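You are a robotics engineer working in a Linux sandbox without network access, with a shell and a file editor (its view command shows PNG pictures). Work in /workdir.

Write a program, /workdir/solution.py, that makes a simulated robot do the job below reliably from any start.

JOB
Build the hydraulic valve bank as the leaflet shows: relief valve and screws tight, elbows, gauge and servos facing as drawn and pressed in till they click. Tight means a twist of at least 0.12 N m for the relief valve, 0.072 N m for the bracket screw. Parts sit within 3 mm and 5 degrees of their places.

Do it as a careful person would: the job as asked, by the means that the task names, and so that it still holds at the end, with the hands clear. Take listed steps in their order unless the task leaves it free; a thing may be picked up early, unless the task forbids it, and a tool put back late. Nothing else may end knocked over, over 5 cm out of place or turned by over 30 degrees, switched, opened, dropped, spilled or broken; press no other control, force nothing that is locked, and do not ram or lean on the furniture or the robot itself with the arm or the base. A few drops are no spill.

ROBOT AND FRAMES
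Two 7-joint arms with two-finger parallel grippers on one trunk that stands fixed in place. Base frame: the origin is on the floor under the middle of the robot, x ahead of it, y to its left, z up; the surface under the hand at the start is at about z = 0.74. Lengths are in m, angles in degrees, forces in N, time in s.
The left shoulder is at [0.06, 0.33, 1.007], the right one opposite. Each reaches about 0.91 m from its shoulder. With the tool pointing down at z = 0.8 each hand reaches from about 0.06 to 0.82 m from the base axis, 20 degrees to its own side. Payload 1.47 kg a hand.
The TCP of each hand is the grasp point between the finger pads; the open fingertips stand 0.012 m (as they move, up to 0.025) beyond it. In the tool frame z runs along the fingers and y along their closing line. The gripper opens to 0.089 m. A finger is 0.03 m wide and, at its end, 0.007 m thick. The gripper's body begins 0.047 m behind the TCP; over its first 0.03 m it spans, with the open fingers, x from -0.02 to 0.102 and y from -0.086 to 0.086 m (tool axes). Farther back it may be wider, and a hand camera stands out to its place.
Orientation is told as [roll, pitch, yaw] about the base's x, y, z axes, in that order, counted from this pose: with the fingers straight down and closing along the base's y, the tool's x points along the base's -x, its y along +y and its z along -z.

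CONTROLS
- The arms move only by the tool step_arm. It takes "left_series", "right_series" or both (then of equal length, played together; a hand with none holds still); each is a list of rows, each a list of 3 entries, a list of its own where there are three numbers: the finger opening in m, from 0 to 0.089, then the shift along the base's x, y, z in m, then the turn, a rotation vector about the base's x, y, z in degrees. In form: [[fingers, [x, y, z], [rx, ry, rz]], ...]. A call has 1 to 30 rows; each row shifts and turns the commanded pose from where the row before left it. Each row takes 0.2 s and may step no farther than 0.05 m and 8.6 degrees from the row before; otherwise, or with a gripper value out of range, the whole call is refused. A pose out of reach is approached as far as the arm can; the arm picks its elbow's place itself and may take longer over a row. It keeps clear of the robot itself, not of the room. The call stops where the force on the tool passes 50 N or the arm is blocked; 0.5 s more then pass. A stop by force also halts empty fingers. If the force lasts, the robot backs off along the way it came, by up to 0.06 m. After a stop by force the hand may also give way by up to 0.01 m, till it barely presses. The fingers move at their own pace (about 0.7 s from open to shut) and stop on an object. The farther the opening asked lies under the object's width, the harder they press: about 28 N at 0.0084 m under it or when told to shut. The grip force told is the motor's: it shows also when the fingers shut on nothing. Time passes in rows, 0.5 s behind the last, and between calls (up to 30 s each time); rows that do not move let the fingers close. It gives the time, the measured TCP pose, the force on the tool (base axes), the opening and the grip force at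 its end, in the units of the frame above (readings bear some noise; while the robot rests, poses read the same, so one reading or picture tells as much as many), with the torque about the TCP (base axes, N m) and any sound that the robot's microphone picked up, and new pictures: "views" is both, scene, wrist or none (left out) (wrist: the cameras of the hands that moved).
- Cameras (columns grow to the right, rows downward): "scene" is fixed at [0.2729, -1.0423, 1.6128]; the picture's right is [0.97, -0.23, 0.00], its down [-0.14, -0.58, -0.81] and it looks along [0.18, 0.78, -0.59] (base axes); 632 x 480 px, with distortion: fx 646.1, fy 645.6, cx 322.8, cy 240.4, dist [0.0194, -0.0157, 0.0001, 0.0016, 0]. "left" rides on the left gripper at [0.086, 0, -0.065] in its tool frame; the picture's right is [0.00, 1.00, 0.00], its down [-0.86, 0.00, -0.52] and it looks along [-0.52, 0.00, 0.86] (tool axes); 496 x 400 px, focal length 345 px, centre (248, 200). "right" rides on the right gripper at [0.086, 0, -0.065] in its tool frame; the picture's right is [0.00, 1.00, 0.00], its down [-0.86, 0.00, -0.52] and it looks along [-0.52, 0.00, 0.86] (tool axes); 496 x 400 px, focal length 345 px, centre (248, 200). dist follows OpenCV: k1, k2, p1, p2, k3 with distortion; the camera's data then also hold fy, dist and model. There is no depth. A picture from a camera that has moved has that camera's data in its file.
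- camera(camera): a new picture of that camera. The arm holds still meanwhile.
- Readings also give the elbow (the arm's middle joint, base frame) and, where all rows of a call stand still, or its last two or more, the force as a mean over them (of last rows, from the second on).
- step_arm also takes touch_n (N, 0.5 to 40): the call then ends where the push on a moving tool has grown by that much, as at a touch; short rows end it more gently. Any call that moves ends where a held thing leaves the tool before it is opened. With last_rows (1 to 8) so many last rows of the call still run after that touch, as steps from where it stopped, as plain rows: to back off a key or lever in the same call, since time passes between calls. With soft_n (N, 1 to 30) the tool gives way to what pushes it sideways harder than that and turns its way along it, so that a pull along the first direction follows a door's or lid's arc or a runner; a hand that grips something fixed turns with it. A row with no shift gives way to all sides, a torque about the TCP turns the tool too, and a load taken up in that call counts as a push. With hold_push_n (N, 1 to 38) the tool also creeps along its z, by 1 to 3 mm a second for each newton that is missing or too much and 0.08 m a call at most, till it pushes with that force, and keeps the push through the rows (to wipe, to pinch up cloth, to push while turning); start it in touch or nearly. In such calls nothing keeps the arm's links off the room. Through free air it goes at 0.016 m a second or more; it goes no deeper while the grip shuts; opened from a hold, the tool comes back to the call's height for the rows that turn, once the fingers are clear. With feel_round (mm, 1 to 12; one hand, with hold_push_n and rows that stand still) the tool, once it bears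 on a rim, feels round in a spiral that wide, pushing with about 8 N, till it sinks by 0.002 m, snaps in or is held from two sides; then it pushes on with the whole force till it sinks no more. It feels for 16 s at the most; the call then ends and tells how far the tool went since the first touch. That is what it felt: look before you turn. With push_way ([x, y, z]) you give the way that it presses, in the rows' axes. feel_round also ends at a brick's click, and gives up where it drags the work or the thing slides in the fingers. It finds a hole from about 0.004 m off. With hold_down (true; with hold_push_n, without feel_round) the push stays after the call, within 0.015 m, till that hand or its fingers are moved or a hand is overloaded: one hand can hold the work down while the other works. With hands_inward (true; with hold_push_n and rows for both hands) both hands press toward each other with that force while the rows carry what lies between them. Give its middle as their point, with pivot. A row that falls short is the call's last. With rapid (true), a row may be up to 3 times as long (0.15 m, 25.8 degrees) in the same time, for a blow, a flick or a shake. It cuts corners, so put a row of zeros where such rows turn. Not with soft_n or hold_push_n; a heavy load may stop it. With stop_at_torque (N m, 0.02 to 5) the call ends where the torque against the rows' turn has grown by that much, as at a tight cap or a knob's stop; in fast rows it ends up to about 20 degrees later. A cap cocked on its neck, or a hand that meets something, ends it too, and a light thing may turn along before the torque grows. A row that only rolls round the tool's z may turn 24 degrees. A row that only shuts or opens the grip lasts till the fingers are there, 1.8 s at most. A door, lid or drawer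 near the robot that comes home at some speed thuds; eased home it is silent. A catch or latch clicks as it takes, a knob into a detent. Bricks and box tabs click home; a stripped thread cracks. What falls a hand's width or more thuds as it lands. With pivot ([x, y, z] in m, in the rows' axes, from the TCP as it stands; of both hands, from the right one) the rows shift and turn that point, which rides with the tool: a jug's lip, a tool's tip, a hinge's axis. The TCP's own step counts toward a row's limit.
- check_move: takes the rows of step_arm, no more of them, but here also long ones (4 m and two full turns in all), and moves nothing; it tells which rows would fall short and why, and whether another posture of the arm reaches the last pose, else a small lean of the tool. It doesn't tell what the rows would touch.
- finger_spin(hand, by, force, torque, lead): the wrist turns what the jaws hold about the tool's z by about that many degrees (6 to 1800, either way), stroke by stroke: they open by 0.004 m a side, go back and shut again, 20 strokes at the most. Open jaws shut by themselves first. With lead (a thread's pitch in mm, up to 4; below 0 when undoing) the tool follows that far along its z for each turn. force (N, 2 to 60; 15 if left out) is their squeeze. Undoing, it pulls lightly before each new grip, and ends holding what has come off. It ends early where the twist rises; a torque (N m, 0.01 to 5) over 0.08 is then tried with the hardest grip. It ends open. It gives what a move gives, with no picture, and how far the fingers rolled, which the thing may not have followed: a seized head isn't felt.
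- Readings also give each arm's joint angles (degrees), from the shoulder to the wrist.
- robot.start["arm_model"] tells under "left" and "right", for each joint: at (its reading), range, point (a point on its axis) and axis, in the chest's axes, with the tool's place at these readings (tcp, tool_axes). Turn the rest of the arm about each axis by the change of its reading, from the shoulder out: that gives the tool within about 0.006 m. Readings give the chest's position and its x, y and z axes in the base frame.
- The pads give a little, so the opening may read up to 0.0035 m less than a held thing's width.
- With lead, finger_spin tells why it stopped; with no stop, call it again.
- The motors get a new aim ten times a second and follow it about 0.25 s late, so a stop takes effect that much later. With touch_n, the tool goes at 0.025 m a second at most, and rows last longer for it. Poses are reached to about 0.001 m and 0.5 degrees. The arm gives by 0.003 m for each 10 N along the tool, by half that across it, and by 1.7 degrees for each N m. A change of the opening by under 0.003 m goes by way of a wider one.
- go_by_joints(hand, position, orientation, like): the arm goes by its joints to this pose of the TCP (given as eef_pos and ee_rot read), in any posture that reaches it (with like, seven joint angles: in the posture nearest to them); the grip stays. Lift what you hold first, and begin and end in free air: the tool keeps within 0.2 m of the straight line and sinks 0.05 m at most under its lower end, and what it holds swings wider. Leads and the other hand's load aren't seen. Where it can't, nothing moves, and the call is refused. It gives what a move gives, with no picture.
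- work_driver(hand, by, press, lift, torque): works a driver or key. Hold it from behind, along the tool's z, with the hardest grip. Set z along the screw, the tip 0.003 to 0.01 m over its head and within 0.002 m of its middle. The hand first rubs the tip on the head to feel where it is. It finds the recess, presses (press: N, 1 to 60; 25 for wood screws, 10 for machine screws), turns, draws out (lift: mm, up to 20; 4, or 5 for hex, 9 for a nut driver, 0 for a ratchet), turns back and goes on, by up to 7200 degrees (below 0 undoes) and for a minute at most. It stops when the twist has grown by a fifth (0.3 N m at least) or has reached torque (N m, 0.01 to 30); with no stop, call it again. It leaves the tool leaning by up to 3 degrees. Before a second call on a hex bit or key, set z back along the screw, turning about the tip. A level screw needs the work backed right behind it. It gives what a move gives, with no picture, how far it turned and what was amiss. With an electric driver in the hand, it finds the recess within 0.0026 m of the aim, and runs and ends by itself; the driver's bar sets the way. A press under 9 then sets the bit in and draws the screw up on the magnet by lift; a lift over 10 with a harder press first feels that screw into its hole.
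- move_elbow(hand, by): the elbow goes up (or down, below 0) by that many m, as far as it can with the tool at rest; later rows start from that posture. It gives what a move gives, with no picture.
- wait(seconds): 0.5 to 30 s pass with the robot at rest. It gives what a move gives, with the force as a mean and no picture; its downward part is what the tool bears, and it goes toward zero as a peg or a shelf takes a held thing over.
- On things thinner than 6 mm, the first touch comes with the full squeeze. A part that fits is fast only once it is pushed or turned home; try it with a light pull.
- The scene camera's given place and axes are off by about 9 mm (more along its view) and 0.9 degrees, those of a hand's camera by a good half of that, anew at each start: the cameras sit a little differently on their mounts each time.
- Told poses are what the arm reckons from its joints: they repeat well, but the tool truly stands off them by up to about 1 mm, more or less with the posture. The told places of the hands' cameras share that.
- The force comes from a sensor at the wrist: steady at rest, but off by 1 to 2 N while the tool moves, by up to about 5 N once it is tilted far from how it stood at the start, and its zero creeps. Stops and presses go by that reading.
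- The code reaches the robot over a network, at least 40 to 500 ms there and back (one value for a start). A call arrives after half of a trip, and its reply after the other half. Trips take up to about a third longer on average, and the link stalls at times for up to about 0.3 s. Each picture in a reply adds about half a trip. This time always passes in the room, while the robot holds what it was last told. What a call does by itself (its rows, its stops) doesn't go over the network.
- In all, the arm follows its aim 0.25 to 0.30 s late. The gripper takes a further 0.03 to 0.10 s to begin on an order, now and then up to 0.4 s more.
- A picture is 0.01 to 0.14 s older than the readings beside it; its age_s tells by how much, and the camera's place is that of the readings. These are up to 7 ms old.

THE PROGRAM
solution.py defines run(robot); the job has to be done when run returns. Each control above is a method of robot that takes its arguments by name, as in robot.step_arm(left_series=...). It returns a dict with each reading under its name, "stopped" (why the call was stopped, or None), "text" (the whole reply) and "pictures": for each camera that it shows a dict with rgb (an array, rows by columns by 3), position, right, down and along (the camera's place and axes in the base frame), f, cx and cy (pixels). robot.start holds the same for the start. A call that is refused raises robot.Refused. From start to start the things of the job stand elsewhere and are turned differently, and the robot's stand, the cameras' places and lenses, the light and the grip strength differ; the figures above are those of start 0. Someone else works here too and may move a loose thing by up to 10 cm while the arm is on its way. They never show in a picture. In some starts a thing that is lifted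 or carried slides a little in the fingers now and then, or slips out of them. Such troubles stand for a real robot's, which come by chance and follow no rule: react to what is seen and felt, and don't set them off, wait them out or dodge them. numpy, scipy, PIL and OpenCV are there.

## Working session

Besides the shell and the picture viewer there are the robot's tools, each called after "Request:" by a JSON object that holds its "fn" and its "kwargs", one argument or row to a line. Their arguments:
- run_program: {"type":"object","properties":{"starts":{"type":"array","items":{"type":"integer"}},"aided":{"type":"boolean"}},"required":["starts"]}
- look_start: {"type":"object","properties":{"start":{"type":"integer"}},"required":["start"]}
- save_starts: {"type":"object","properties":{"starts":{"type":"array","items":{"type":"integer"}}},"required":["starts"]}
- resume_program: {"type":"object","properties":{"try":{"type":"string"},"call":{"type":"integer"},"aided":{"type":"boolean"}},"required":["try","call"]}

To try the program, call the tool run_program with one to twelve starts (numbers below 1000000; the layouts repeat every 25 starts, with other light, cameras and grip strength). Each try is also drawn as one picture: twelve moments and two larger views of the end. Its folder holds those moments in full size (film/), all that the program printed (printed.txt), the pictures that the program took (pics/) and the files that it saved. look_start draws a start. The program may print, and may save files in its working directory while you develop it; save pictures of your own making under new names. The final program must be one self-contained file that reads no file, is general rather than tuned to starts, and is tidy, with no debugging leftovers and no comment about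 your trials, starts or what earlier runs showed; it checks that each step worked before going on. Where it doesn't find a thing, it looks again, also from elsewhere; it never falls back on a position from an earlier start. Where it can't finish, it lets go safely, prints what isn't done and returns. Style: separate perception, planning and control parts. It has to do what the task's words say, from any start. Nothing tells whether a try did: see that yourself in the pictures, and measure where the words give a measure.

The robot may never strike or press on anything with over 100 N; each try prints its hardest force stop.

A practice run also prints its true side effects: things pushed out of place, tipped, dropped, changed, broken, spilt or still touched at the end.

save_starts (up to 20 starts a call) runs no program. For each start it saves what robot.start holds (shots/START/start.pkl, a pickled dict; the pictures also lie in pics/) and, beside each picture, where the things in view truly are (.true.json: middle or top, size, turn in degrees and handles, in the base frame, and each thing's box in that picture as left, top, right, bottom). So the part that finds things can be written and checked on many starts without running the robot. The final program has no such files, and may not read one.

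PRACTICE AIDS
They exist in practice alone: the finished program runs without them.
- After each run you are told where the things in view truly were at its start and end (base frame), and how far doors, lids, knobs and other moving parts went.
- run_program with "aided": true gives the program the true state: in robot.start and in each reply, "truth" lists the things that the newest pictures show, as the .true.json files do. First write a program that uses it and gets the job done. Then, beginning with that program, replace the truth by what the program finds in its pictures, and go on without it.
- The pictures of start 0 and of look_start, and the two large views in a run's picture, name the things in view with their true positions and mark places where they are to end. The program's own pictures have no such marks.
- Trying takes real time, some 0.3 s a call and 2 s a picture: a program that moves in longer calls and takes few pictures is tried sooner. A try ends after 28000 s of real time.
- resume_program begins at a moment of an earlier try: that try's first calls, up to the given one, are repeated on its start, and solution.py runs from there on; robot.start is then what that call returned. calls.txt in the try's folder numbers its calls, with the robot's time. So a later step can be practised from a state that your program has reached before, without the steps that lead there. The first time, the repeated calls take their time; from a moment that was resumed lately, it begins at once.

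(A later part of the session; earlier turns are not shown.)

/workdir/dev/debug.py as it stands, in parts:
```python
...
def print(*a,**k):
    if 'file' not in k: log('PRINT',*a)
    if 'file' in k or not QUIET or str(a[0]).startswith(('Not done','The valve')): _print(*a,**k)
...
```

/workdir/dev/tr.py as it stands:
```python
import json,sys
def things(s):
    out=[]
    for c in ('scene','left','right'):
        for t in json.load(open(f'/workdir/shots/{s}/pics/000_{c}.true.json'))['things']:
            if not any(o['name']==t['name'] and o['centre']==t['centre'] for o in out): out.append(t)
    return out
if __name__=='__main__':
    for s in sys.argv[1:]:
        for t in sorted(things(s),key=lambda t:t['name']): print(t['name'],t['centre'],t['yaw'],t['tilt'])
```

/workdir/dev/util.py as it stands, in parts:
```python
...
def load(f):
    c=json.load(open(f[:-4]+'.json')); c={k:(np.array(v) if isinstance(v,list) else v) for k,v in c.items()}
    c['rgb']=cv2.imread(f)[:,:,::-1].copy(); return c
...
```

```bash
cd /workdir; cat src/b_models.py | sed -n 95,217p; cat dev/debug.py
```

```text
@dataclass(eq=False)
class Kind:
    """A kind of thing. Its z axis points up when it is fitted."""
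    name: str
    shape: Shape
    colour: int                  # the colour that it is spotted by,
    mark: tuple                  # where the patch of that colour is, and its radius
    rests: tuple = ((0, 0, 1),)  # its directions that may point up when it lies on the bench
    round: bool = False
    floors: tuple = (0,)         # heights over the bench that it may lie at


ALONG_Y = turn(X, -90)
BLOCK_TOP = 21.3
POSTS = ((-67, 50), (67, 50))
BORES = ((-36, 38), (0, 38), (36, 38))

BLOCK = Kind("valve block", Shape([
    box((-80, 80), (-14, 60.3), (-BLOCK_TOP, -0.3), MIRROR), box((-80, 80), (-14, 60.3), (-0.3, 0), PALE),
    *[solid for x, colour in ((-61, RED), (61, BLUE)) for solid in (
        rod(10.9, (0, 0.05), colour, (x, 0)), rod(6.4, (0, 0.1), PALE, (x, 0)), rod(3.3, (0, 0.15), DARK, (x, 0)))],
    *[rod(5.1, (0, 32), MIRROR, at) for at in POSTS],
    *[rod(5.3, (0, 0.1), DARK, at) for at in BORES],
    rod(4.4, (0, 0.1), DARK, (21, 0)), rod(3.4, (0, 0.1), DARK, (-21, 0)),
    *[rod(3.5, (60.3, 71), BRASS, (x + side, 11.4), ALONG_Y) for x, _ in BORES for side in (-7, 7)]]),
    BLUE, (61, 0, 0, 10))

STAND = Kind("tool stand", Shape([
    box((-57, 140), (-33, 33), (0, 70), MIRROR), rod(11, (90, 126), BRASS), rod(14, (126, 195), BRASS),
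    box((68, 98), (-15, 30), (70, 116), MIRROR), box((64, 102), (-21, 21), (116, 225), GREEN)]),
    BRASS, (0, 0, 155, 14))

PLATE = Kind("servo plate", Shape([
    box((-44.4, 44.4), (-23.6, -16.4), (0, 4), GREEN), box((-44.4, 44.4), (15.6, 23.6), (0, 4), GREEN),
    box((-27.6, -8.2), (-23.6, 23.6), (0, 4), GREEN), box((8.2, 27.6), (-23.6, 23.6), (0, 4), GREEN),
    Solid([(44.4, -23.6), (52, -23.6), (77.5, -8.8), (77.5, 23.6), (44.4, 23.6)], (0, 4), GREEN),
    Solid([(-44.4, 23.6), (-77.5, 23.6), (-77.5, -8.8), (-52, -23.6), (-44.4, -23.6)], (0, 4), GREEN),
    *[rod(3.2, (4, 4.1), MIRROR, (x, 4.1)) for x, _ in POSTS]]),
    GREEN, (0, 3, 4, 40), floors=(14, 4))

SERVO = Kind("servo", Shape([
    box((-7.25, 7.25), (-14.6, 14.6), (-8.2, 21), DARK), box((-7.25, 7.25), (-21, 21), (0, 2.1), DARK),
    box((-7.4, 7.4), (-14.75, 14.75), (6.8, 14.8), PURPLE),
    rod(2.7, (-14, -8.2), BRASS, (0, -7.1)), rod(4.2, (21, 21.2), PALE, (0, -7.1))]),
    PURPLE, (0, 0, 10.8, 10), ((1, 0, 0), (-1, 0, 0), (0, 0, -1)))

SERVO_MARKS = Shape([box((-7.25, 7.25), (-14.6, 14.6), (-8.2, 21), MIRROR), *SERVO.shape.solids[3:]])
SERVO_DOT = np.array([0, -7.1, 21.2])

RED_ELBOW, BLUE_ELBOW = (Kind(name + " elbow", Shape([
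    rod(2.8, (-10, 0), BRASS), box((-5.9, 5.9), (-5.9, 5.9), (0, 9.5), BRASS), box((-5.9, 5.9), (-5.9, 5.9), (9.5, 18), colour),
    rod(4.2, (-12, -5.9), BRASS, (0, -11.7), ALONG_Y), rod(5.4, (-15, -12), colour, (0, -11.7), ALONG_Y)]),
    colour, (0, -3, 13, 7), ((1, 0, 0), (-1, 0, 0), (0, -1, 0), (0, 0, -1))) for name, colour in (("red", RED), ("blue", BLUE)))

GAUGE = Kind("gauge", Shape([
    rod(2.8, (-9, 0), BRASS), rod(5, (0, 7), BRASS), rod(13.8, (7, 19), STEEL), rod(12.5, (19, 19.1), PALE)]),
    PALE, (0, 0, 16, 12), ((0, 0, 1), (0, 0, -1), (1, 0, 0)), round=True)

RELIEF = Kind("relief valve", Shape([rod(3.8, (-8, 0), BRASS), rod(6.3, (0, 8), BRASS), rod(11.2, (8, 20), DARK)]),
              DARK, (0, 0, 14, 11), ((0, 0, 1), (0, 0, -1), (1, 0, 0), (16, 0, 7.4)), round=True)

SPOOL = Kind("spool", Shape([rod(4.8, (-16, 0), BRASS), rod(7.3, (0, 10.5), BRASS), rod(3, (10.5, 16.2), BRASS)]),
             BRASS, (0, 0, 2, 8), ((0, 0, 1), (16, 0, 2.5)), round=True)

COUPLING = Kind("coupling", Shape([rod(7.4, (0, 16.5), ORANGE), rod(3, (-0.05, 16.55), MIRROR)]),
                ORANGE, (0, 0, 8, 8), ((0, 0, 1), (1, 0, 0)), round=True)

SCREW = Kind("bracket screw", Shape([rod(2.4, (-12, 0), GREY), rod(4.5, (0, 4), GREY)]),
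             GREY, (0, 0, 1, 4), ((0, 0, 1), (0, 0, -1), (12, 0, 2.1)), round=True)

PARTS = (PLATE, SERVO, RED_ELBOW, BLUE_ELBOW, COUPLING, RELIEF, GAUGE, SPOOL, SCREW)
NEEDLE = -138.6


@dataclass(eq=False)
class Seat:
    """A place on the block, in mm, and the kind of part that belongs there."""
    name: str
    kind: Kind
    place: tuple


def row(kind, y, z):
    return [Seat(f"{kind.name} {n + 1}", kind, (x, y, z)) for n, (x, _) in enumerate(BORES)]


PLATE_TOP = 36.8
SEATS = (
    Seat("relief valve", RELIEF, (21, 0, 0)), *row(SPOOL, 38, 0), *row(COUPLING, 38, 10.5),
    Seat("blue elbow", BLUE_ELBOW, (61, 0, 0)), Seat("red elbow", RED_ELBOW, (-61, 0, 0)), Seat("gauge", GAUGE, (-21, 0, 0)),
    Seat("servo plate", PLATE, (0, 45.8, PLATE_TOP - 4)),
    *[Seat(f"bracket screw {n + 1}", SCREW, (x, y, PLATE_TOP)) for n, (x, y) in enumerate(POSTS)],
    *row(SERVO, 45.2, PLATE_TOP))

CAMERA_PLACE = np.array([0.086, 0, -0.065])
CAMERA_PITCH = 31.13
CAMERA_AXES = turn(Y, -CAMERA_PITCH) @ turn(Z, 90)
FINGER_HALF_WIDTH = 15.7


def finger_reach(gap):
    """How far the fingertips stand beyond the TCP at this opening."""
    return np.sqrt(0.055 ** 2 - (gap / 2 - 0.009) ** 2) - 0.0305


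def finger_solids(gap):
    """Tip, shank, knuckle and links of each finger."""
    g, tip, width = gap / 2 / MM, finger_reach(gap) / MM, (-FINGER_HALF_WIDTH, FINGER_HALF_WIDTH)
    solids = []
    for s in (-1, 1):
        link = [(s * y, z) for y, z in ((g + 2, tip - 42), (8, -47), (8, -70), (g + 44, -70), (g + 44, -48), (g + 17, tip - 36))]
        solids += [box(width, (s * g, s * (g + 7)), (tip - 12, tip), DARK),
                   box(width, (s * g, s * (g + 13)), (tip - 42, tip - 11), DARK),
                   box((-18, 18), (s * (g + 2), s * (g + 19)), (tip - 54, tip - 30), DARK),
                   Solid(cv2.convexHull(np.float32(link))[:, 0], (-16, 16), DARK, np.array([Y, Z, X]).T)]
    return solids


HAND_BODY = Shape([
    Solid([(-21, -47), (-26, -80), (-39, -110), (-39, -160), (39, -160), (39, -110), (27, -47)], (-55, 55), PALE, turn(X, 90)),
    box((-59, -30), (-25, 25), (-127, -83), DARK),
    Solid([(30, -115), (30, -135), (104, -112), (116, -88), (82, -62), (68, -80)], (-18, 18), DARK, turn(X, 90)),
    rod(41, (-290, -160), PALE)])

# ---------------------------------------------------------------- debug hooks
import pickle, time, traceback, sys
np.set_printoptions(precision=1,suppress=True,linewidth=200)
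LOG=open('log.txt','w'); T0=[0.0]; DEPTH=[0]; TRUTH={}; NCALL=[0]; NPIC=[0]; VIEWS=[]; FITS=[]; JOB=[None]; R0=time.time()
NAMES={'valve block':'valve block','servo plate':'servo plate','servo':'valve servo','red elbow':'red elbow','blue elbow':'blue elbow','gauge':'pressure gauge','relief valve':'relief valve','spool':'valve spool','coupling':'shaft coupling','bracket screw':'bracket screw'}
def log(*a):
    print(f"{T0[0]:6.1f} #{NCALL[0]:<4}"+' '*DEPTH[0],*a,file=LOG); LOG.flush()
_print=print
def print(*a,**k):
    if 'file' not in k: log('PRINT',*a)
    if 'file' in k or not QUIET or str(a[0]).startswith(('Not done','The valve')): _print(*a,**k)
class Spy:
    def __init__(s,robot): s.r=robot; s.start=robot.start; s.Refused=robot.Refused
    def __getattr__(s,name):
        def call(**k):
            try: r=getattr(s.r,name)(**k)
            except s.Refused as e: log('REFUSED',name,str(e)[:200]); raise
            NPIC[0]+=name=='camera'; NCALL[0]+=1; T0[0]=r.get('time_s',T0[0])
            if r.get('truth') and name=='camera': TRUTH['now']=r['truth']
            side=k.get('hand') or ('left' if 'left_series' in k else 'right')
            extra=[l[:110] for l in r.get('text','').split('\n') if l and not l.startswith(('left','right','chest','time_s','truth'))]
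            if name=='camera' and 'heard' in r.get('text',''): log(' . camera heard',r['text'].partition('heard')[2][:30])
            if name!='camera' and (VERBOSE or extra or any(o in k for o in ('touch_n','torque','hold_push_n')) or (k.get('stop_at_torque',0)>.06)):
                opts={a:b for a,b in k.items() if a not in ('left_series','right_series','hand','position','orientation','like')}
                log(' .',name[:4],opts or '',np.array(r[side+'_eef_pos'])*1000,'f',np.array(r[side+'_force']),f"tz{r[side+'_wrist_torque'][2]} gap{r[side+'_finger_gap']*1000:.1f} g{r[side+'_gripper_force']} j7 {r[side+'_joint angles'][6]}",'|'.join(extra).replace('the force on the tool changed by as much as was asked','TOUCH'))
            return r
        return call
def err(t,where=None):
    where=t.pose if where is None else where
    c=apply(where,t.kind.shape.middle)
    tr=[x for x in TRUTH.get('now',[]) if x['name']==NAMES.get(t.kind.name)]
    s=f"{t.kind.name} m{t.merit:.2f} {where[:3,3]*1000} yaw{heading(where[:3,0]):.1f} up{np.round(where[2,:3]*100).astype(int)}"
    if tr and t.kind.name!='valve block':
        x=min(tr,key=lambda x:norm(c-x['centre'])); s+=f" e{(c-x['centre'])*1000} tyaw{x['yaw']} tilt{x['tilt']}"
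    elif tr:
        x=tr[0]; s+=f" e{(apply(where,np.array([0,28.5,0])*MM)-x['centre'])[:2]*1000} tyaw{x['yaw']}"
    return s
def show(v):
    if isinstance(v,Thing): return err(v)
    if isinstance(v,Seat): return v.name
    if isinstance(v,Kind): return v.name
    if isinstance(v,Stance): return f"{v.side} {v.tool[:3,3]*1000} tilt{angle_between(v.tool[:3,2],-Z):.0f} q{np.round(v.joints).astype(int)}"
    if isinstance(v,Hold): return f"hold w{v.width*1000:.0f} slant{angle_between(v.tool[:3,2],-Z):.0f} {inverse(v.tool)[:3,3]*1000}"+' ROUGH'*v.rough
    if isinstance(v,View): return f"v{v.n}"
    if isinstance(v,(list,tuple)): return '('+', '.join(show(x) for x in v)+')'
    if isinstance(v,(float,np.floating)): return f"{v:.4g}"
    if isinstance(v,np.ndarray) and v.shape==(4,4): return f"{v[:3,3]*1000} up{np.round(v[2,:3]*100).astype(int)}"
    return str(v)[:60]
def trace(cls,name,before=True,after=False):
    f=getattr(cls,name)
    def g(self,*a,**k):
        if before: log(name,*[show(x) for x in a])
        DEPTH[0]+=1; t=time.time()
        try: r=f(self,*a,**k)
        finally: DEPTH[0]-=1
        if after: log('=',name,show(r),f"[{time.time()-t:.0f}s]" if time.time()-t>3 else '')
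        return r
    setattr(cls,name,g)
for n in 'survey examine look_for look_for_block fetch drag lay_down insert check fasten fill park'.split(): trace(Job,n)
trace(Job,'travel'); trace(Job,'find_placed',False,True); trace(Workbench,'search',False,True)
for n in 'grasp dragging seating laying last_grip'.split(): trace(Planner,n,False,True)
_picture=Arm.picture
def picture(self):
    v=_picture(self); v.n=NCALL[0]
    VIEWS.append(dict(n=v.n,side=self.side,tool=v.tool,gap=v.gap,axes=v.told_axes,f=v.focal,c=v.centre,truth=TRUTH.get('now'),k=NPIC[0]))
    return v
Arm.picture=picture
def note_fit(tag,thing,views,where=None):
    FITS.append(dict(tag=tag,kind=thing.kind.name,pose=thing.pose if where is None else where,merit=thing.merit,views=[v.n for v in views],fitted=[s.name for s in JOB[0].bench.fitted]))
    log('~',tag,len(FITS)-1,show(views[:4]),err(thing,where))
_follow=follow
def follow(thing,views,*a,**k):
    r=_follow(thing,views,*a,**k); note_fit('follow',r,views); 
    d=inverse(thing.pose)@r.pose; log('     moved',(r.pose-thing.pose)[:3,3]*1000,np.degrees(rotvec(r.pose[:3,:3]@thing.pose[:3,:3].T))) if thing.kind.name!='valve block' else 0
    return r
_held=find_held
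def find_held(part,view):
    r=_held(part,view); log('     HELD',('SLID' if r is not part.pose else 'kept'),err(Thing(part.kind,view.tool@r)).split('up')[1]); return r
_seated=find_seated
def find_seated(kind,where,views):
    r=_seated(kind,where,views); note_fit('seated',r,views); log('     off',(inverse(where)@r.pose)[:3,3]*1000); return r
_fit_at=fit_at
def fit_at(kind,spot,views,floors):
    r=_fit_at(kind,spot,views,floors)
    if r.merit>0.3: note_fit('fit',r,views)
    return r
def yaws(arm):
    if 'truth' not in arm.robot.start: return ''
    arm.robot.camera(camera=arm.side)
    t=[x for x in TRUTH['now'] if x['name'] in ('bracket screw','relief valve') and norm(np.array(x['centre'][:2])-arm.tool[:2,3])<0.01]
    b=[x for x in TRUTH['now'] if x['name']=='valve block']
    return (int(wrap(t[0]['yaw']-b[0]['yaw'])),t[0]['centre'][2],b[0]['yaw']) if t and b else None
def hook(cls,name):
    f=cls.__dict__[name]
    def g(self,*a):
        r=f(self,*a); log('  STROKE',name,*[round(x,3) for x in a if isinstance(x,float)],round(r*1000,2) if name=='head_height' else r,yaws(self.arm)); return r
    setattr(cls,name,g)
for c,n in ((Screwing,'resists'),(Screwing,'spin'),(Screwing,'__init__'),(LowScrewing,'resists'),(LowScrewing,'head_height')): hook(c,n)
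_init=Job.__init__
def init(self,robot): _init(self,robot); JOB[0]=self
Job.__init__=init
_run=run
QUIET=True; VERBOSE=False
# ---- checkpoints
import io, zlib, base64
STATES={}; RESUME=None
SHARED={f'k{i}':k for i,k in enumerate(PARTS+(BLOCK,STAND))}|{f's{i}':s for i,s in enumerate(SEATS)}
CLASSES={c.__name__:c for c in (Thing,Hold,Camera,Workbench,Arm,Chain,Kind,Shape,Solid,Job)}
class Pk(pickle.Pickler):
    def persistent_id(s,o):
        if isinstance(o,Spy): return 'robot'
        if isinstance(o,Kind) and o.name=='valve block': return 'k9'
        if isinstance(o,type) and o.__name__ in CLASSES: return 'c'+o.__name__
        if isinstance(o,(Kind,Seat)): return next(n for n,x in SHARED.items() if x is o)
def freeze(job):
    b=io.BytesIO(); Pk(b,2).dump(job); return zlib.compress(b.getvalue())
def thaw(data,robot):
    class Un(pickle.Unpickler):
        def persistent_load(s,n): return robot if n=='robot' else CLASSES[n[1:]] if n[0]=='c' else SHARED[n]
    job=Un(io.BytesIO(zlib.decompress(data))).load(); done,job.bench.fitted=job.bench.fitted,[]
    for seat in done: job.bench.fit(seat)
    job.__dict__.setdefault('setbacks',0)
    return job
_step=Job.step
def step(self,seat):
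    try: STATES[NCALL[0]]=freeze(self)
    except Exception as e: log('nofreeze',repr(e)[:100])
    _step(self,seat)
Job.step=step
def run(robot):
    spy=Spy(robot)
    try:
        if RESUME:
            NCALL[0]=RESUME[0]; job=JOB[0]=thaw(base64.b85decode(RESUME[1]),spy)
            for a in job.arms.values(): a.note(robot.start,True)
            try: resumed(job)
            finally: job.leave()
        else: _run(spy)
    except Exception: log(traceback.format_exc()); _print(traceback.format_exc()[-600:])
    finally:
        j=JOB[0]; log('END real',time.time()-R0,'cpu',time.process_time(),'MB',__import__('resource').getrusage(0).ru_maxrss//1024)
        pickle.dump(dict(npic=NPIC[0],views=VIEWS,fits=FITS,states=STATES,cams={s:(a.camera.mount,a.camera.bench) for s,a in j.arms.items()},outline=j.bench.outline,furniture=j.bench.furniture),open('log.pkl','wb'))
UNTIL=16
def resumed(job):
    while len(job.bench.fitted)<UNTIL and job.fill(next_seat(job.bench)): pass
```

```bash
cd /workdir; cat dev/lg2.sh; cat dev/lg.sh; cat dev/show.py; python dev/tr.py 17; python dev/tr.py 0; python dev/tr.py 23
```

```text
# brief log: decisions only
W=${W:-175} bash dev/lg.sh $1 $2 $3 "moved|travel|park| off |step|HELD kept|follow|find_placed|STROKE|^[0-9. ]+#[0-9]+ (fetch|drag) ${4:+|$4}" | cut -d' ' -f2- | sed -E 's/\.[0-9]([] ])/\1/g; s/\. / /g; s/\.\]/]/g'
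# usage: lg.sh run_start from to [grep -v pattern]
grep -v "~ fit" runs/${1/_/_start}/log.txt | awk -v a=$2 -v b=$3 '{n=substr($2,2)+0; if (n>=a && n<=b) print}' | grep -v -E "${4:-XXXX}" | sed -E 's/ +/ /g; s/\[ /[/g; s/stop_at_torque/sat/; s/\{.touch_n.: ([0-9.]+)\}/t\1/; s/ \(left hand\)| \(right hand\)//; s/the twist at the wrist rose to the torque asked for/TWIST/; s/; the commanded.*//; s/; the comm?a?n?d?e?d?$//' | cut -c1-${W:-170}
exec(open('dev/lab.py').read())
ims=[]; cls=True; size=240; cols=6
for a in sys.argv[1:]:
    if a=='-n': cls=False
    elif a.startswith('-s'): size=int(a[2:]); cols=1440//size
    elif '_' in a: R=Run(a.replace('_','_start'))
    elif a[0]=='v': ims.append(cv2.resize(R.view(int(a[1:]),False).rgb.astype(np.uint8),(size,size)))
    else: ims+=R.show(int(a),cls,size)
montage(ims,cols,'tmp/a.png')
blue elbow [0.592, -0.184, 0.746] -128.0 90
bracket screw [0.454, -0.06, 0.748] -111.0 0
pressure gauge [0.714, -0.066, 0.754] 83.0 0
red elbow [0.469, -0.009, 0.746] 47.0 90
relief valve [0.492, -0.31, 0.754] -40.0 0
servo plate [0.694, 0.052, 0.754] -89.0 0
shaft coupling [0.672, 0.189, 0.748] 89.0 0
shaft coupling [0.717, 0.398, 0.748] -17.0 0
shaft coupling [0.417, 0.258, 0.748] -58.0 0
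valve block [0.558, 0.068, 0.767] -102.0 0
valve servo [0.595, 0.232, 0.767] 71.0 0
valve servo [0.502, 0.426, 0.747] -13.0 90
valve servo [0.71, 0.265, 0.747] -77.0 90
valve spool [0.663, 0.327, 0.756] -85.0 0
valve spool [0.714, 0.157, 0.756] -170.0 0
valve spool [0.433, 0.105, 0.756] -56.0 0
blue elbow [0.404, -0.342, 0.746] -90.0 90
bracket screw [0.559, -0.317, 0.748] -111.0 0
pressure gauge [0.517, -0.307, 0.754] 82.0 0
red elbow [0.409, -0.084, 0.746] 10.0 90
relief valve [0.413, -0.196, 0.754] -171.0 0
servo plate [0.67, -0.013, 0.754] -88.0 0
shaft coupling [0.725, 0.225, 0.748] -162.0 0
shaft coupling [0.476, 0.313, 0.748] 82.0 0
shaft coupling [0.729, 0.261, 0.748] -128.0 0
valve block [0.564, -0.005, 0.767] -96.0 0
valve servo [0.538, 0.255, 0.747] 45.0 90
valve servo [0.608, 0.338, 0.747] -63.0 90
valve servo [0.651, 0.248, 0.758] -14.0 48
valve spool [0.537, 0.166, 0.756] 146.0 0
valve spool [0.475, 0.078, 0.756] 41.0 0
valve spool [0.441, -0.011, 0.756] -161.0 0
blue elbow [0.515, -0.062, 0.746] -120.0 90
bracket screw [0.521, -0.163, 0.748] 120.0 0
pressure gauge [0.827, -0.073, 0.754] -39.0 0
red elbow [0.622, -0.073, 0.746] -4.0 90
relief valve [0.591, -0.288, 0.754] 46.0 0
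servo plate [0.79, 0.045, 0.754] -79.0 0
shaft coupling [0.783, 0.383, 0.748] -128.0 0
shaft coupling [0.612, 0.157, 0.748] -97.0 0
shaft coupling [0.572, 0.403, 0.748] 5.0 0
valve block [0.604, 0.042, 0.767] 8.0 0
valve servo [0.639, 0.407, 0.747] 150.0 90
valve servo [0.812, 0.207, 0.747] -138.0 90
valve servo [0.752, 0.331, 0.757] -87.0 28
valve spool [0.523, 0.12, 0.756] -17.0 0
valve spool [0.764, 0.267, 0.756] 46.0 0
valve spool [0.531, 0.173, 0.756] -119.0 0
```

```bash
cd /workdir; cat dev/lab.py; ls tries* -d 2>/dev/null; ls | head -50
```

```text
import pickle,glob,time,sys,json,os
sys.path.insert(0,'/workdir/dev')
from util import montage
from tr import things as true_things
for f in sorted(glob.glob('/workdir/src/[a-z]_*.py')): exec(compile(open(f).read(),f,'exec'))
np.set_printoptions(precision=2,suppress=True,linewidth=170)
STARTS=[0,4,8,11,12,13,14,15,16,17,19,20,23,24]
def rawlog(s):
    L=pickle.load(open(glob.glob(f'/workdir/runs/02[12]_start{s}/log.pkl')[0],'rb'))
    for l in L: l['pic']['rgb']=cv2.imdecode(l['pic']['rgb'],1)
    return L
def load7():
    L=pickle.load(open('/workdir/runs/007_start7/log.pkl','rb')); cams={h:Camera() for h in ('left','right')}
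    V=[View(cams[l['hand']],l['pic'],pose(l['R'],l['p']),l['gap']) for l in L]
    cams['left'].calibrate(V[:4]); cams['right'].calibrate(V[33:37])
    return cams,V
def draw(view,items,zoom=1,crop=None,img=None):
    im=(view.rgb if img is None else img).astype(np.uint8)
    o=np.zeros(2)
    if crop is not None:
        c,r=crop; u=view.project(np.asarray(c))[0]; o=np.round(u-r); im=cv2.warpAffine(im,np.float32([[1,0,-o[0]],[0,1,-o[1]]]),(2*r,2*r))
    im=cv2.resize(im,None,fx=zoom,fy=zoom,interpolation=cv2.INTER_CUBIC)
    for sh,w in items:
        p=view.edge_offsets(sh,w,0)[0]
        for u in (view.project(p)[0]-o+0.5)*zoom-0.5: cv2.circle(im,tuple(np.round(u*8).astype(int).tolist()),6,(0,255,255),-1,cv2.LINE_AA,3)
    return im
PAL=np.array([(200,180,130),(120,60,20),(255,220,0),(255,120,0),(255,0,0),(0,60,255),(170,0,220),(0,170,0),(20,20,20),(0,220,220),(128,128,128),(128,128,128),(128,128,128)],np.uint8)
def classes(v):
    im=PAL[v.materials[v.rows]]; im[v.free<FAR]//=3; return im

def survey(s):
    """calibrated cameras and (undeveloped) survey views, plus truth"""
    L=rawlog(s); cams={h:Camera() for h in ('left','right')}; V={h:[] for h in cams}; T=[]
    for h in cams:
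        ls=[l for l in L if l['hand']==h]
        vs=[View(cams[h],l['pic'],l['tcp'],l['gap']) for l in ls]
        cams[h].calibrate(vs[:3])
        V[h]=[v for v,l in zip(vs,ls) if l['tag']=='survey']
        cams[h].learn_bench(V[h])
    for l in L:
        for t in l['truth'] or []:
            if not any(o['name']==t['name'] and np.allclose(o['centre'],t['centre'],atol=0.003) for o in T): T.append(t)
    return cams,V,T

KINDS={k.name:k for k in PARTS+(BLOCK,STAND)}
class Run:
    def __init__(s,name):
        s.dir=glob.glob(f'/workdir/runs/{name}')[0]; s.D=pickle.load(open(s.dir+'/log.pkl','rb')); s.cams={}
        for h,(m,b) in s.D['cams'].items(): c=Camera(); c.mount,c.bench=m,b; s.cams[h]=c
        s.raw={v['n']:v for v in s.D['views']}; s.fits=s.D['fits']
    def view(s,n,develop=True):
        d=s.raw[n]; a=d['axes']
        v=View(s.cams[d['side']],dict(rgb=cv2.imdecode(d['png'],1) if 'png' in d else cv2.imread(sorted(glob.glob(f"{s.dir}/pics/*.png"),key=lambda f:int(os.path.basename(f).split('_')[0]))[d['k']-1-s.D['npic']])[...,::-1].copy(),right=a[:,0],down=a[:,1],along=a[:,2],f=d['f'],cx=d['c'][0]+.5,cy=d['c'][1]+.5),d['tool'],d['gap']); v.n=n; v.truth=d['truth']; v.side=d['side']
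        return v.develop() if develop else v
    def thing(s,i):
        f=s.fits[i]; k=KINDS[f['kind']]
        if k is BLOCK and f['fitted']:
            k=replace(BLOCK,shape=Shape(BLOCK.shape.solids+[so.moved(pose(position=np.multiply(se.place,MM))) for se in SEATS if se.name in f['fitted'] for so in se.kind.shape.solids]))
        return Thing(k,f['pose'],f['merit'])
    def show(s,i,cls=True,size=240,k=0):
        t=s.thing(i); v=s.view(s.fits[i]['views'][k]); r=int(min(250,max(30,1.7*t.kind.shape.radius*v.focal/v.project(t.middle)[1])))
        out=[draw(v,[(t.kind.shape,t.pose)],zoom=size/2/r,crop=(t.middle,r))]
        if cls: out.append(draw(v,[],zoom=size/2/r,crop=(t.middle,r),img=classes(v)))
        out=[cv2.resize(o,(size,size)) for o in out]
        cv2.putText(out[0],f"{i} {t.merit:.2f}",(2,14),0,.5,(255,255,255),2); cv2.putText(out[0],f"{i} {t.merit:.2f}",(2,14),0,.5,(0,0,0),1)
        return out

def load_job(name,call):
    import io,zlib
    D=pickle.load(open(f"/workdir/runs/{name.replace('_','_start')}/log.pkl",'rb'))['states']; n=max(k for k in D if k<=call)
    SH={f'k{i}':k for i,k in enumerate(PARTS+(BLOCK,STAND))}|{f's{i}':s for i,s in enumerate(SEATS)}
    class Un(pickle.Unpickler):
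        def persistent_load(s,n): return None if n=='robot' else globals()[n[1:]] if n[0]=='c' else SH[n]
    job=Un(io.BytesIO(zlib.decompress(D[n]))).load(); done,job.bench.fitted=job.bench.fitted,[]
    for seat in done: job.bench.fit(seat)
    job.__dict__.setdefault('setbacks',0)
    return job
dev
pics
runs
shots
solution.py
src
start0
tmp
```

```bash
cd /workdir; grep -n "fill servo" runs/045_start42/log.txt; W=190 bash dev/lg.sh 045_42 862 900 "moved|park" | head -70
```

```text
612: 846.0 #503  fill servo plate
849:1371.3 #868  fill servo 3
1369.8 #866 STROKE resists 0.078 True (163, 0.794, -106.0)
1371.3 #867 check bracket screw 2
1371.3 #868 ~ follow 194 (v868) valve block m0.94 [527.1 73.9 761.2] yaw-105.9 up[-1 0 100] e[-0.5 0. ] tyaw-106.0
1371.3 #868 ~ seated 195 (v868) bracket screw m0.68 [556.4 -4.2 797.3] yaw-106.2 up[0 0 100] e[-0.6 -0.2 -0.7] tyaw57.0 tilt0
1371.3 #868 off [-0.2 -0.3 -0.3]
1371.3 #868 = find_placed 0.2647 
1371.3 #868 fill servo 3
1371.3 #868 examine servo m0.68 [596.5 229.7 761.3] yaw72.9 up[-1 11 99] e[1.8 -2.4 -2.1] tyaw71.0 tilt0
1371.3 #868 travel left [596.8 189.6 818.6] tilt31 q[26 36 -1 93 -30 68 131] 0.06
1377.2 #872 travel left [596.8 223.2 831.6] tilt0 q[12 24 -1 109 0 47 101] 0.06
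1379.0 #874 = search (servo m0.80 [595.1 231.7 763.3] yaw69.5 up[0 7 100] e[0.3 -0.4 -0.1] tyaw71.0 tilt0) [4s]
1379.0 #874 fetch servo m0.80 [595.1 231.7 763.3] yaw69.5 up[0 7 100] e[0.3 -0.4 -0.1] tyaw71.0 tilt0 servo 3
1379.0 #874 = grasp (left [597.1 230.9 792.9] tilt4 q[10 30 1 105 -1 49 81], hold w29 slant0 [-0. -0. 29.7]) 
1379.0 #874 travel left [600.2 229.9 867.8] tilt4 q[10 24 1 101 -1 59 81] 0.0294
1386.1 #877 ~ follow 197 (v877) servo m0.64 [595.7 231.6 763.2] yaw68.9 up[0 7 100] e[0.9 -0.5 -0.2] tyaw71.0 tilt0
1389.3 #878 . step t6 [598.1 231.1 809.1] f [0. -0.1 0.2] tz-0.01 gap36.8 g0.1 j7 80.7 
1391.7 #879 . step t4 [597.8 231. 793.1] f [0. -0.1 0.1] tz-0.01 gap36.8 g0.1 j7 81.2 
1394.4 #882 ~ follow 198 (v882) servo m0.50 [596. 231.5 807.9] yaw68.3 up[1 6 100] e[0.2 -0.6 -0.5] tyaw70.0 tilt1
1394.4 #882 HELD kept [0 7 100] e[0.1 -0.5 -0.1] tyaw70.0 tilt1
1394.4 #882 = seating (0, 0) 
1394.4 #882 insert servo 3 0 0
1394.4 #882 travel left [560.6 26.5 870.9] tilt0 q[27 27 5 96 -3 56 -73] 0.0294
1399.4 #885 ~ follow 199 (v885) servo m0.64 [560.4 26.2 841.1] yaw-106.3 up[1 1 100] e[-0.6 -0.8 -0.3] tyaw-105.0 tilt3
1399.4 #885 HELD kept [0 0 100] e[-0.1 -0.8 0.1] tyaw-105.0 tilt3
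1399.4 #885 ~ follow 200 (v885) valve block m0.41 [526.8 73.4 760. ] yaw-106.2 up[0 0 100] e[-0.9 -0.6] tyaw-106.0
1401.0 #886 PRINT servo 3: the block is not where it was
1401.0 #886 look_for_block
1401.8 #887 travel left [534. 100.8 950.8] tilt31 q[20 -1 1 130 38 32 -68] 0.06
1403.6 #889 ~ follow 201 (v889) servo m0.90 [541.3 87.1 924.5] yaw-60.9 up[52 0 86] e[0.4 -0.3 -1.4] tyaw-60.0 tilt32
1403.6 #889 HELD kept [52 0 86] e[0.4 0.2 -0.4] tyaw-60.0 tilt32
1403.6 #889 travel left [583.4 15.2 945.6] tilt0 q[29 29 3 82 -2 70 -28] 0.06
1405.8 #891 ~ follow 202 (v891) servo m0.88 [583.5 14.7 914.8] yaw-60.4 up[0 -1 100] e[0.5 -0.3 -0.6] tyaw-59.0 tilt2
1405.8 #891 HELD kept [0 0 100] e[0.7 -0. 0.3] tyaw-59.0 tilt2
1405.8 #891 = seating (0, 0) 
1405.8 #891 insert servo 3 0 0
1405.8 #891 travel left [560.7 25. 871.1] tilt0 q[27 28 5 96 -3 57 -73] 0.0294
1410.6 #893 ~ follow 205 (v893) servo m0.85 [560.7 25.5 840.5] yaw-106.4 up[1 -1 100] e[-0.3 -0.4 -0.9] tyaw-105.0 tilt2
1410.6 #893 HELD kept [0 0 100] e[-0. -0.4 0.1] tyaw-105.0 tilt2
1410.6 #893 ~ follow 206 (v893) valve block m0.51 [526.6 73.2 760. ] yaw-106.0 up[1 0 100] e[-1. -0.6] tyaw-106.0
1412.2 #894 PRINT servo 3: the block is not where it was
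1412.2 #894 look_for_block
1413.0 #895 travel left [519.6 84.5 990.8] tilt31 q[25 -9 3 135 4 22 -5] 0.06
1415.3 #897 ~ follow 207 (v897) servo m0.89 [533.2 76.4 964.8] yaw-30.5 up[51 -1 86] e[0.6 -0.7 -1.1] tyaw-29.0 tilt31
1415.3 #897 HELD kept [51 0 86] e[0.4 -0.2 0. ] tyaw-29.0 tilt31
1415.3 #897 travel left [633.7 64.5 979.8] tilt0 q[24 33 1 69 -1 78 25] 0.06
1417.7 #899 ~ follow 208 (v899) servo m0.88 [633.8 63.5 949.5] yaw-0.8 up[0 -1 100] e[-0.2 -0.5 -0.9] tyaw0.0 tilt2
1417.7 #899 HELD kept [0 0 100] e[-0.4 -0.1 -0. ] tyaw0.0 tilt2
1417.7 #899 = seating (0, 0) 
1417.7 #899 insert servo 3 0 0
1417.7 #899 travel left [561.8 25.3 871.2] tilt0 q[27 28 5 96 -3 57 -73] 0.0294
```

```bash
cd /workdir; python dev/show.py 045_42 -s400 v872 v874 v877 v882 v885 v889
```

```text
(no output)
```

View /workdir/tmp/a.png

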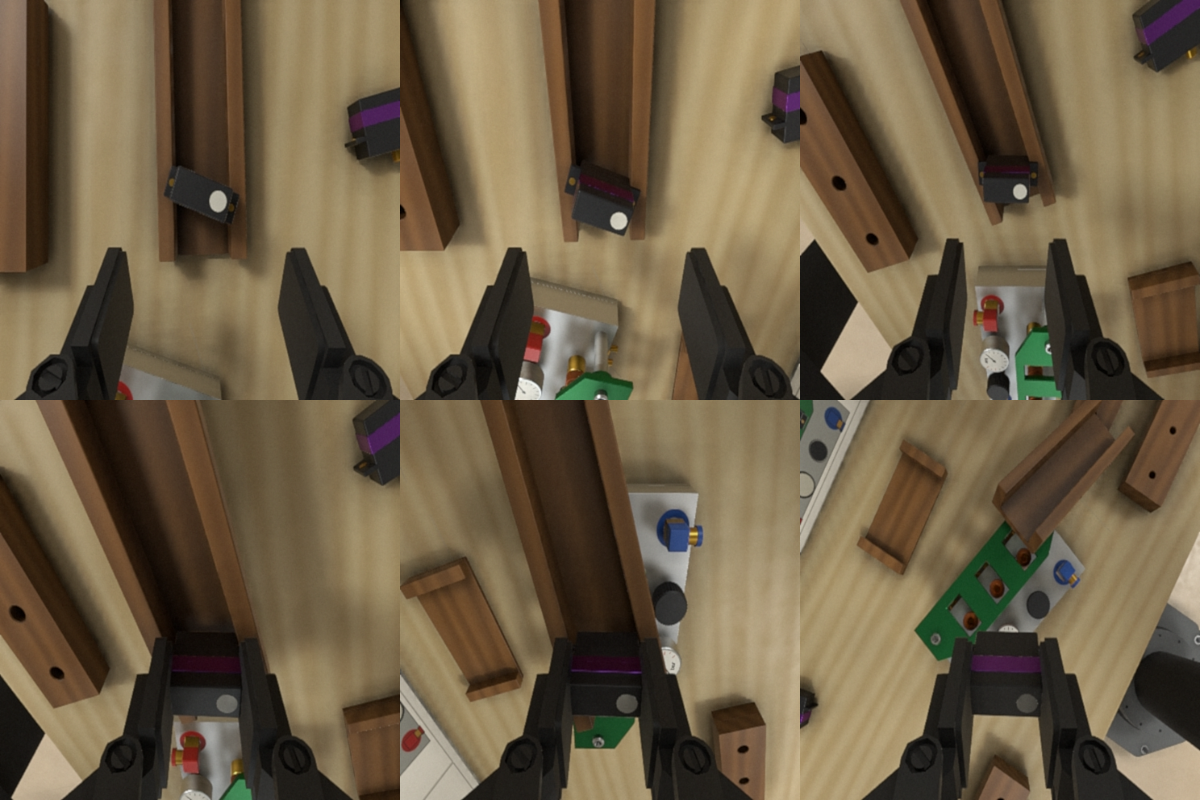

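```bash
cd /workdir; cat dev/tr.py; python - <<'E'
import json,glob
for s in (17,0,23):
    seen={}
    for f in glob.glob(f'shots/{s}/pics/*.true.json')+glob.glob(f'pics/*{s}*.true.json'):
        d=json.load(open(f))
        for t in (d if isinstance(d,list) else d.get('things',[])):
            seen.setdefault((t['name'],tuple(t.get('centre',t.get('top',[])))),t)
    print(s)
    for k,t in seen.items():
        if 'servo' in k[0] and 'plate' not in k[0] or 'rack' in k[0] or 'rest' in k[0]: print({a:b for a,b in t.items() if a!='box'})
E
ls runs | grep -E "start(17|42|0|25|23|48)$"; cat runs/045_start42/printed.txt | tail -5; ls runs/045_start42
```

```text
import json,sys
def things(s):
    out=[]
    for c in ('scene','left','right'):
        for t in json.load(open(f'/workdir/shots/{s}/pics/000_{c}.true.json'))['things']:
            if not any(o['name']==t['name'] and o['centre']==t['centre'] for o in out): out.append(t)
    return out
if __name__=='__main__':
    for s in sys.argv[1:]:
        for t in sorted(things(s),key=lambda t:t['name']): print(t['name'],t['centre'],t['yaw'],t['tilt'])
17
{'name': 'valve servo', 'centre': [0.595, 0.232, 0.767], 'size': [0.015, 0.042, 0.036], 'yaw': 71.0, 'tilt': 0, 'foot_top_z': [0.749, 0.785]}
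{'name': 'valve servo', 'centre': [0.502, 0.426, 0.747], 'size': [0.015, 0.042, 0.036], 'yaw': -13.0, 'tilt': 90, 'foot_top_z': [0.74, 0.755]}
{'name': 'valve servo', 'centre': [0.71, 0.265, 0.747], 'size': [0.015, 0.042, 0.036], 'yaw': -77.0, 'tilt': 90, 'foot_top_z': [0.74, 0.755]}
{'name': 'bracket screw', 'centre': [0.454, -0.06, 0.748], 'size': [0.009, 0.009, 0.016], 'yaw': -111.0, 'tilt': 0, 'foot_top_z': [0.74, 0.756]}
0
{'name': 'valve servo', 'centre': [0.538, 0.255, 0.747], 'size': [0.015, 0.042, 0.036], 'yaw': 45.0, 'tilt': 90, 'foot_top_z': [0.74, 0.755]}
{'name': 'valve servo', 'centre': [0.608, 0.338, 0.747], 'size': [0.015, 0.042, 0.036], 'yaw': -63.0, 'tilt': 90, 'foot_top_z': [0.74, 0.755]}
{'name': 'valve servo', 'centre': [0.651, 0.248, 0.758], 'size': [0.015, 0.042, 0.036], 'yaw': -14.0, 'tilt': 48, 'foot_top_z': [0.74, 0.777]}
{'name': 'bracket screw', 'centre': [0.559, -0.317, 0.748], 'size': [0.009, 0.009, 0.016], 'yaw': -111.0, 'tilt': 0, 'foot_top_z': [0.74, 0.756]}
23
{'name': 'valve servo', 'centre': [0.639, 0.407, 0.747], 'size': [0.015, 0.042, 0.036], 'yaw': 150.0, 'tilt': 90, 'foot_top_z': [0.74, 0.755]}
{'name': 'valve servo', 'centre': [0.812, 0.207, 0.747], 'size': [0.015, 0.042, 0.036], 'yaw': -138.0, 'tilt': 90, 'foot_top_z': [0.74, 0.755]}
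{'name': 'valve servo', 'centre': [0.752, 0.331, 0.757], 'size': [0.015, 0.042, 0.036], 'yaw': -87.0, 'tilt': 28, 'foot_top_z': [0.731, 0.783]}
{'name': 'bracket screw', 'centre': [0.521, -0.163, 0.748], 'size': [0.009, 0.009, 0.016], 'yaw': 120.0, 'tilt': 0, 'foot_top_z': [0.74, 0.756]}
004_start0
020_start0
021_start0
022_start17
022_start23
023_start0
024_start0
025_start0
026_start0
027_start0
028_start0
029_start0
030_start0
030_start17
030_start23
035_start0
035_start17
035_start23
036_start23
037_start23
038_start23
039_start23
040_start23
041_start0
041_start17
041_start23
042_start17
042_start23
044_start17
044_start23
045_start25
045_start42
045_start48
Not done: servo 1, servo 2, servo 3
calls.txt
film
film.png
log.pkl
log.txt
pics
printed.txt
solution.py
```

```bash
cd /workdir; for r in 041_17 042_17 044_17 041_23 042_23 044_23 041_0 035_0; do d=runs/${r/_/_start}; echo "== $r: $(tail -1 $d/printed.txt | cut -c1-100)"; n=$(grep -m1 "fill servo [123]" $d/log.txt | awk '{print substr($2,2)}'); [ -n "$n" ] && W=150 bash dev/lg2.sh $r $n 5000 "search|check|seating|seated|fasten|last_grip|HELD" | head -24; done
```

```text
== 041_17: Not done: blue elbow, red elbow, gauge, servo plate, bracket screw 1, bracket screw 2, servo 1, serv
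== 042_17: Not done: relief valve, spool 1, spool 2, spool 3, coupling 1, coupling 2, coupling 3, blue elbow, r
== 044_17: Not done: spool 1, spool 2, spool 3, coupling 1, coupling 2, coupling 3, blue elbow, red elbow, gaug
== 041_23: The valve bank is built.
#870 fill servo 3
#870 examine servo m0.72 [751 330 753] yaw-88 up[2 -41 91] e[0 -0 0] tyaw-87 tilt28
#875 fetch servo m0.87 [752 329 753] yaw-86 up[-2 -39 92] e[1 -1 0 ] tyaw-87 tilt28 servo 3
#875 = grasp (left [767 330 787 ] tilt3 q[1 60 0 56 -1 62 5], hold w15 slant25 [-16 0 32]) 
#884 insert servo 3 0 0
#915 fill servo 2
#915 examine servo m0.84 [809 204 747] yaw107 up[-100 0 0] e[0 -0 0] tyaw-138 tilt90
#920 fetch servo m0.89 [810 203 748] yaw-162 up[-100 0 0] e[1 -0 1] tyaw-138 tilt90 servo 2
#920 = grasp (left [823 215 771] tilt25 q[16 71 -5 43 -20 54 68], hold w29 slant115 [-25 0 12]) 
#929 lay_down servo 2
#929 = laying [543 114 748] up[-100 0 0] 
#934 examine servo m0.00 [543 114 748] yaw120 up[-100 0 0] e[-99 58 -53] tyaw6 tilt0
#941 fetch servo m0.87 [543 114 748 ] yaw-36 up[-100 0 -1] e[1 -0 1 ] tyaw-61 tilt90 servo 2
#941 = grasp (left [530 138 768] tilt60 q[-6 48 2 129 -66 -58 2], hold w29 slant30 [-4 0 34]) 
#950 insert servo 2 0 0.003
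#982 fill servo 1
#982 examine servo m0.82 [636 408 747] yaw-77 up[-100 0 0] e[0 -0 0] tyaw150 tilt90
#990 fetch servo m0.88 [637 408 748] yaw18 up[-100 0 0] e[1 0 1] tyaw150 tilt90 servo 1
#990 = grasp (left [655 398 766] tilt0 q[-3 39 -4 96 4 45 141], hold w29 slant90 [20 -0 18]) 
#1000 lay_down servo 1
#1000 = laying [610 396 747] up[-100 0 0] 
#1005 examine servo m0.00 [610 396 747] yaw180 up[-100 0 0] e[-31 -11 -44] tyaw-92 tilt90
#1013 fetch servo m0.86 [611 397 748] yaw178 up[-100 0 0] e[0 1 1] tyaw-1 tilt90 servo 1
#1013 = grasp (left [582 397 767] tilt65 q[-14 50 0 140 -13 -75 -3], hold w29 slant25 [-4 -0 34]) 
== 042_23: Not done: relief valve, spool 1, spool 2, spool 3, coupling 1, coupling 2, coupling 3, blue elbow, r
== 044_23: Not done: spool 1, spool 2, spool 3, coupling 1, coupling 2, coupling 3, blue elbow, red elbow, gaug
== 041_0: Not done: blue elbow, red elbow, gauge, servo plate, bracket screw 1, bracket screw 2, servo 1, serv
== 035_0: 
```

```bash
cd /workdir; grep -n "fill servo [123]" runs/045_start25/log.txt runs/045_start48/log.txt; W=190 bash dev/lg.sh 045_48 860 905 "moved|park|travel" | head -70
```

```text
runs/045_start25/log.txt:914:2047.1 #1031 fill servo 3
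runs/045_start48/log.txt:854:1408.1 #856  fill servo 3
1416.4 #861 = search () [4s]
1416.4 #861 look_for servo
1425.2 #865 = search (servo m0.74 [751.9 330.6 753.5] yaw-86.3 up[0 -41 91] e[1.4 -0.3 -0.2] tyaw-87.0 tilt28) [7s]
1425.2 #865 examine servo m0.74 [751.9 330.6 753.5] yaw-86.3 up[0 -41 91] e[1.4 -0.3 -0.2] tyaw-87.0 tilt28
1437.7 #870 = search (servo m0.57 [752.3 330.8 752.5] yaw92.6 up[3 -28 96] e[-0.7 -0.3 -1.1] tyaw-87.0 tilt28) [3s]
1437.7 #870 fetch servo m0.57 [752.3 330.8 752.5] yaw92.6 up[3 -28 96] e[-0.7 -0.3 -1.1] tyaw-87.0 tilt28 servo 3
1437.7 #870 = grasp (left [746.2 329.5 789.8] tilt37 q[6 41 -7 107 -3 -4 8], hold w15 slant20 [-17.3 0. 33.6]) 
1445.9 #873 ~ follow 196 (v873) servo m0.75 [752.8 331.9 752.5] yaw93.1 up[3 -29 96] e[-0.2 0.7 -1.1] tyaw-87.0 tilt28
1449.4 #874 . step t6 [747.6 330.6 804.9] f [-0.2 -0.5 0.7] tz0.03 gap21.5 g0.0 j7 7.6 
1451.7 #875 . step t4 [746.1 330.9 789.8] f [-0.5 -0.5 1. ] tz0.03 gap21.5 g0.1 j7 7.8 
1452.6 #876 . step t4 [746.6 330.4 790.9] f [-0.2 -0.3 0.8] tz0.02 gap21.5 g0.1 j7 7.7 
1455.5 #879 ~ follow 197 (v879) servo m0.57 [753.2 331.8 797.6] yaw92.9 up[2 -32 95] e[0.1 0.6 -1. ] tyaw-88.0 tilt28
1455.5 #879 HELD kept [2 -30 95] e[0.1 0.7 -1.2] tyaw-88.0 tilt28
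1455.5 #879 = seating (0, 0) 
1455.5 #879 insert servo 3 0 0
1458.9 #881 ~ follow 198 (v881) servo m0.69 [641.9 55.4 841.1] yaw-3.4 up[0 -1 100] e[-0.1 0.5 -0.3] tyaw176.0 tilt45
1458.9 #881 HELD kept [0 0 100] e[-0.2 0.4 -0.7] tyaw176.0 tilt45
1458.9 #881 ~ follow 199 (v881) valve block m0.93 [603.6 11.9 761.2] yaw-3.0 up[0 -1 100] e[0.1 -0.6] tyaw-3.0
1462.1 #882 . step t4 [642. 50.6 854.8] f [-0.3 -0.4 0.5] tz0.01 gap15.2 g27.8 j7 -84.9 
1462.1 #883 ~ follow 200 (v883) servo m0.72 [642.4 55.6 816.7] yaw-3.4 up[0 -2 100] e[0.4 -0.3 -0.7] tyaw176.0 tilt45
1462.1 #883 HELD kept [0 0 100] e[0.3 -0.3 -1.2] tyaw176.0 tilt45
1462.1 #883 ~ follow 201 (v883) valve block m0.95 [603.7 12.3 760.9] yaw-3.0 up[0 0 100] e[0.2 -0.2] tyaw-3.0
1464.0 #884 . step t4 [641.9 51.2 848.8] f [0.5 -0.5 0.8] tz0.01 gap15.2 g27.7 j7 -85.7 
1464.0 #885 ~ follow 202 (v885) servo m0.73 [642. 55.2 811.2] yaw-3.5 up[-1 -4 100] e[0. -0.7 -0.2] tyaw176.0 tilt45
1464.0 #885 HELD kept [0 -1 100] e[0.1 -0.1 -1.3] tyaw176.0 tilt45
1464.0 #885 ~ follow 203 (v885) valve block m0.95 [603.6 12.3 761.1] yaw-3.0 up[0 0 100] e[0.1 -0.3] tyaw-3.0
1465.7 #886 . step t4 [641.9 49.5 846.7] f [1.5 -0.7 0.7] tz0.02 gap15.2 g28.3 j7 -85.2 
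1466.6 #887 . step t4 [641.7 51.3 846.6] f [2.1 -1.5 0.2] tz0.02 gap15.2 g28.0 j7 -85.4 
1468.5 #888 . step t3 [641.8 51.4 841.3] f [0.3 -0.4 1.3] tz0.01 gap15.2 g27.8 j7 -85.5 stopped in row 6: TOUCH
1471.1 #890 check servo 3
1471.1 #891 ~ follow 204 (v891) valve block m0.95 [603.8 12.2 761.5] yaw-3.0 up[0 -1 100] e[0.3 -0.3] tyaw-3.0
1471.1 #891 ~ seated 205 (v891) servo m0.72 [641.7 55.4 805.5] yaw-3.3 up[0 0 100] e[-0.3 -0.6 2.1] tyaw177.0 tilt46
1471.1 #891 off [-0.3 -0.3 7.4]
1471.1 #891 = find_placed 0.2612 
1471.1 #891 fasten servo 3 0
1471.1 #891 = last_grip (left [641.7 55.4 832.3] tilt0 q[24 42 1 79 -1 59 23], hold w29 slant0 [0. 0. 26.8], 0) 
1476.2 #894 ~ follow 206 (v894) valve block m0.92 [603.3 12.1 760.9] yaw-3.1 up[0 -1 100] e[-0.1 -0.4] tyaw-3.0
1476.2 #894 ~ seated 207 (v894) servo m0.31 [641.8 54.5 797.4] yaw176.6 up[0 0 100] e[-0.2 -1.5 -6. ] tyaw177.0 tilt46
1476.2 #894 off [0.1 -1.1 -0. ]
1476.2 #894 = find_placed None 
1476.2 #894 PRINT servo 3: the servo 3 can't be made out
1476.2 #894 check servo 3
1476.2 #895 ~ follow 208 (v895) valve block m0.92 [603.6 12.6 761. ] yaw-3.0 up[0 -1 100] e[0.1 0. ] tyaw-3.0
1476.2 #895 ~ seated 209 (v895) servo m0.34 [642.2 55.8 805.2] yaw-4.4 up[0 0 100] e[0.2 -0.2 1.8] tyaw177.0 tilt46
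1476.2 #895 off [0.3 -0.2 7.7]
1476.2 #895 = find_placed None 
1485.7 #901 ~ follow 210 (v895, v901) valve block m0.89 [604. 12.7 761.7] yaw-3.0 up[1 -1 100] e[0.6 0.1] tyaw-3.0
1485.7 #901 ~ seated 211 (v895, v901) servo m0.32 [641.7 55. 805.6] yaw2.6 up[0 0 100] e[-0.3 -1. 2.2] tyaw177.0 tilt46
1485.7 #901 off [-0.5 -1.2 7.2]
1485.7 #901 = find_placed None 
1485.7 #901 = search () [4s]
1485.7 #901 PRINT servo 3: the servo 3 is not in its seat
1485.7 #901 look_for servo
1495.6 #905 = search () [4s]
1495.6 #905 examine servo m0.80 [810.3 204.8 747.6] yaw18.2 up[-100 0 0] e[1. 0.2 0.6] tyaw-138.0 tilt90
```

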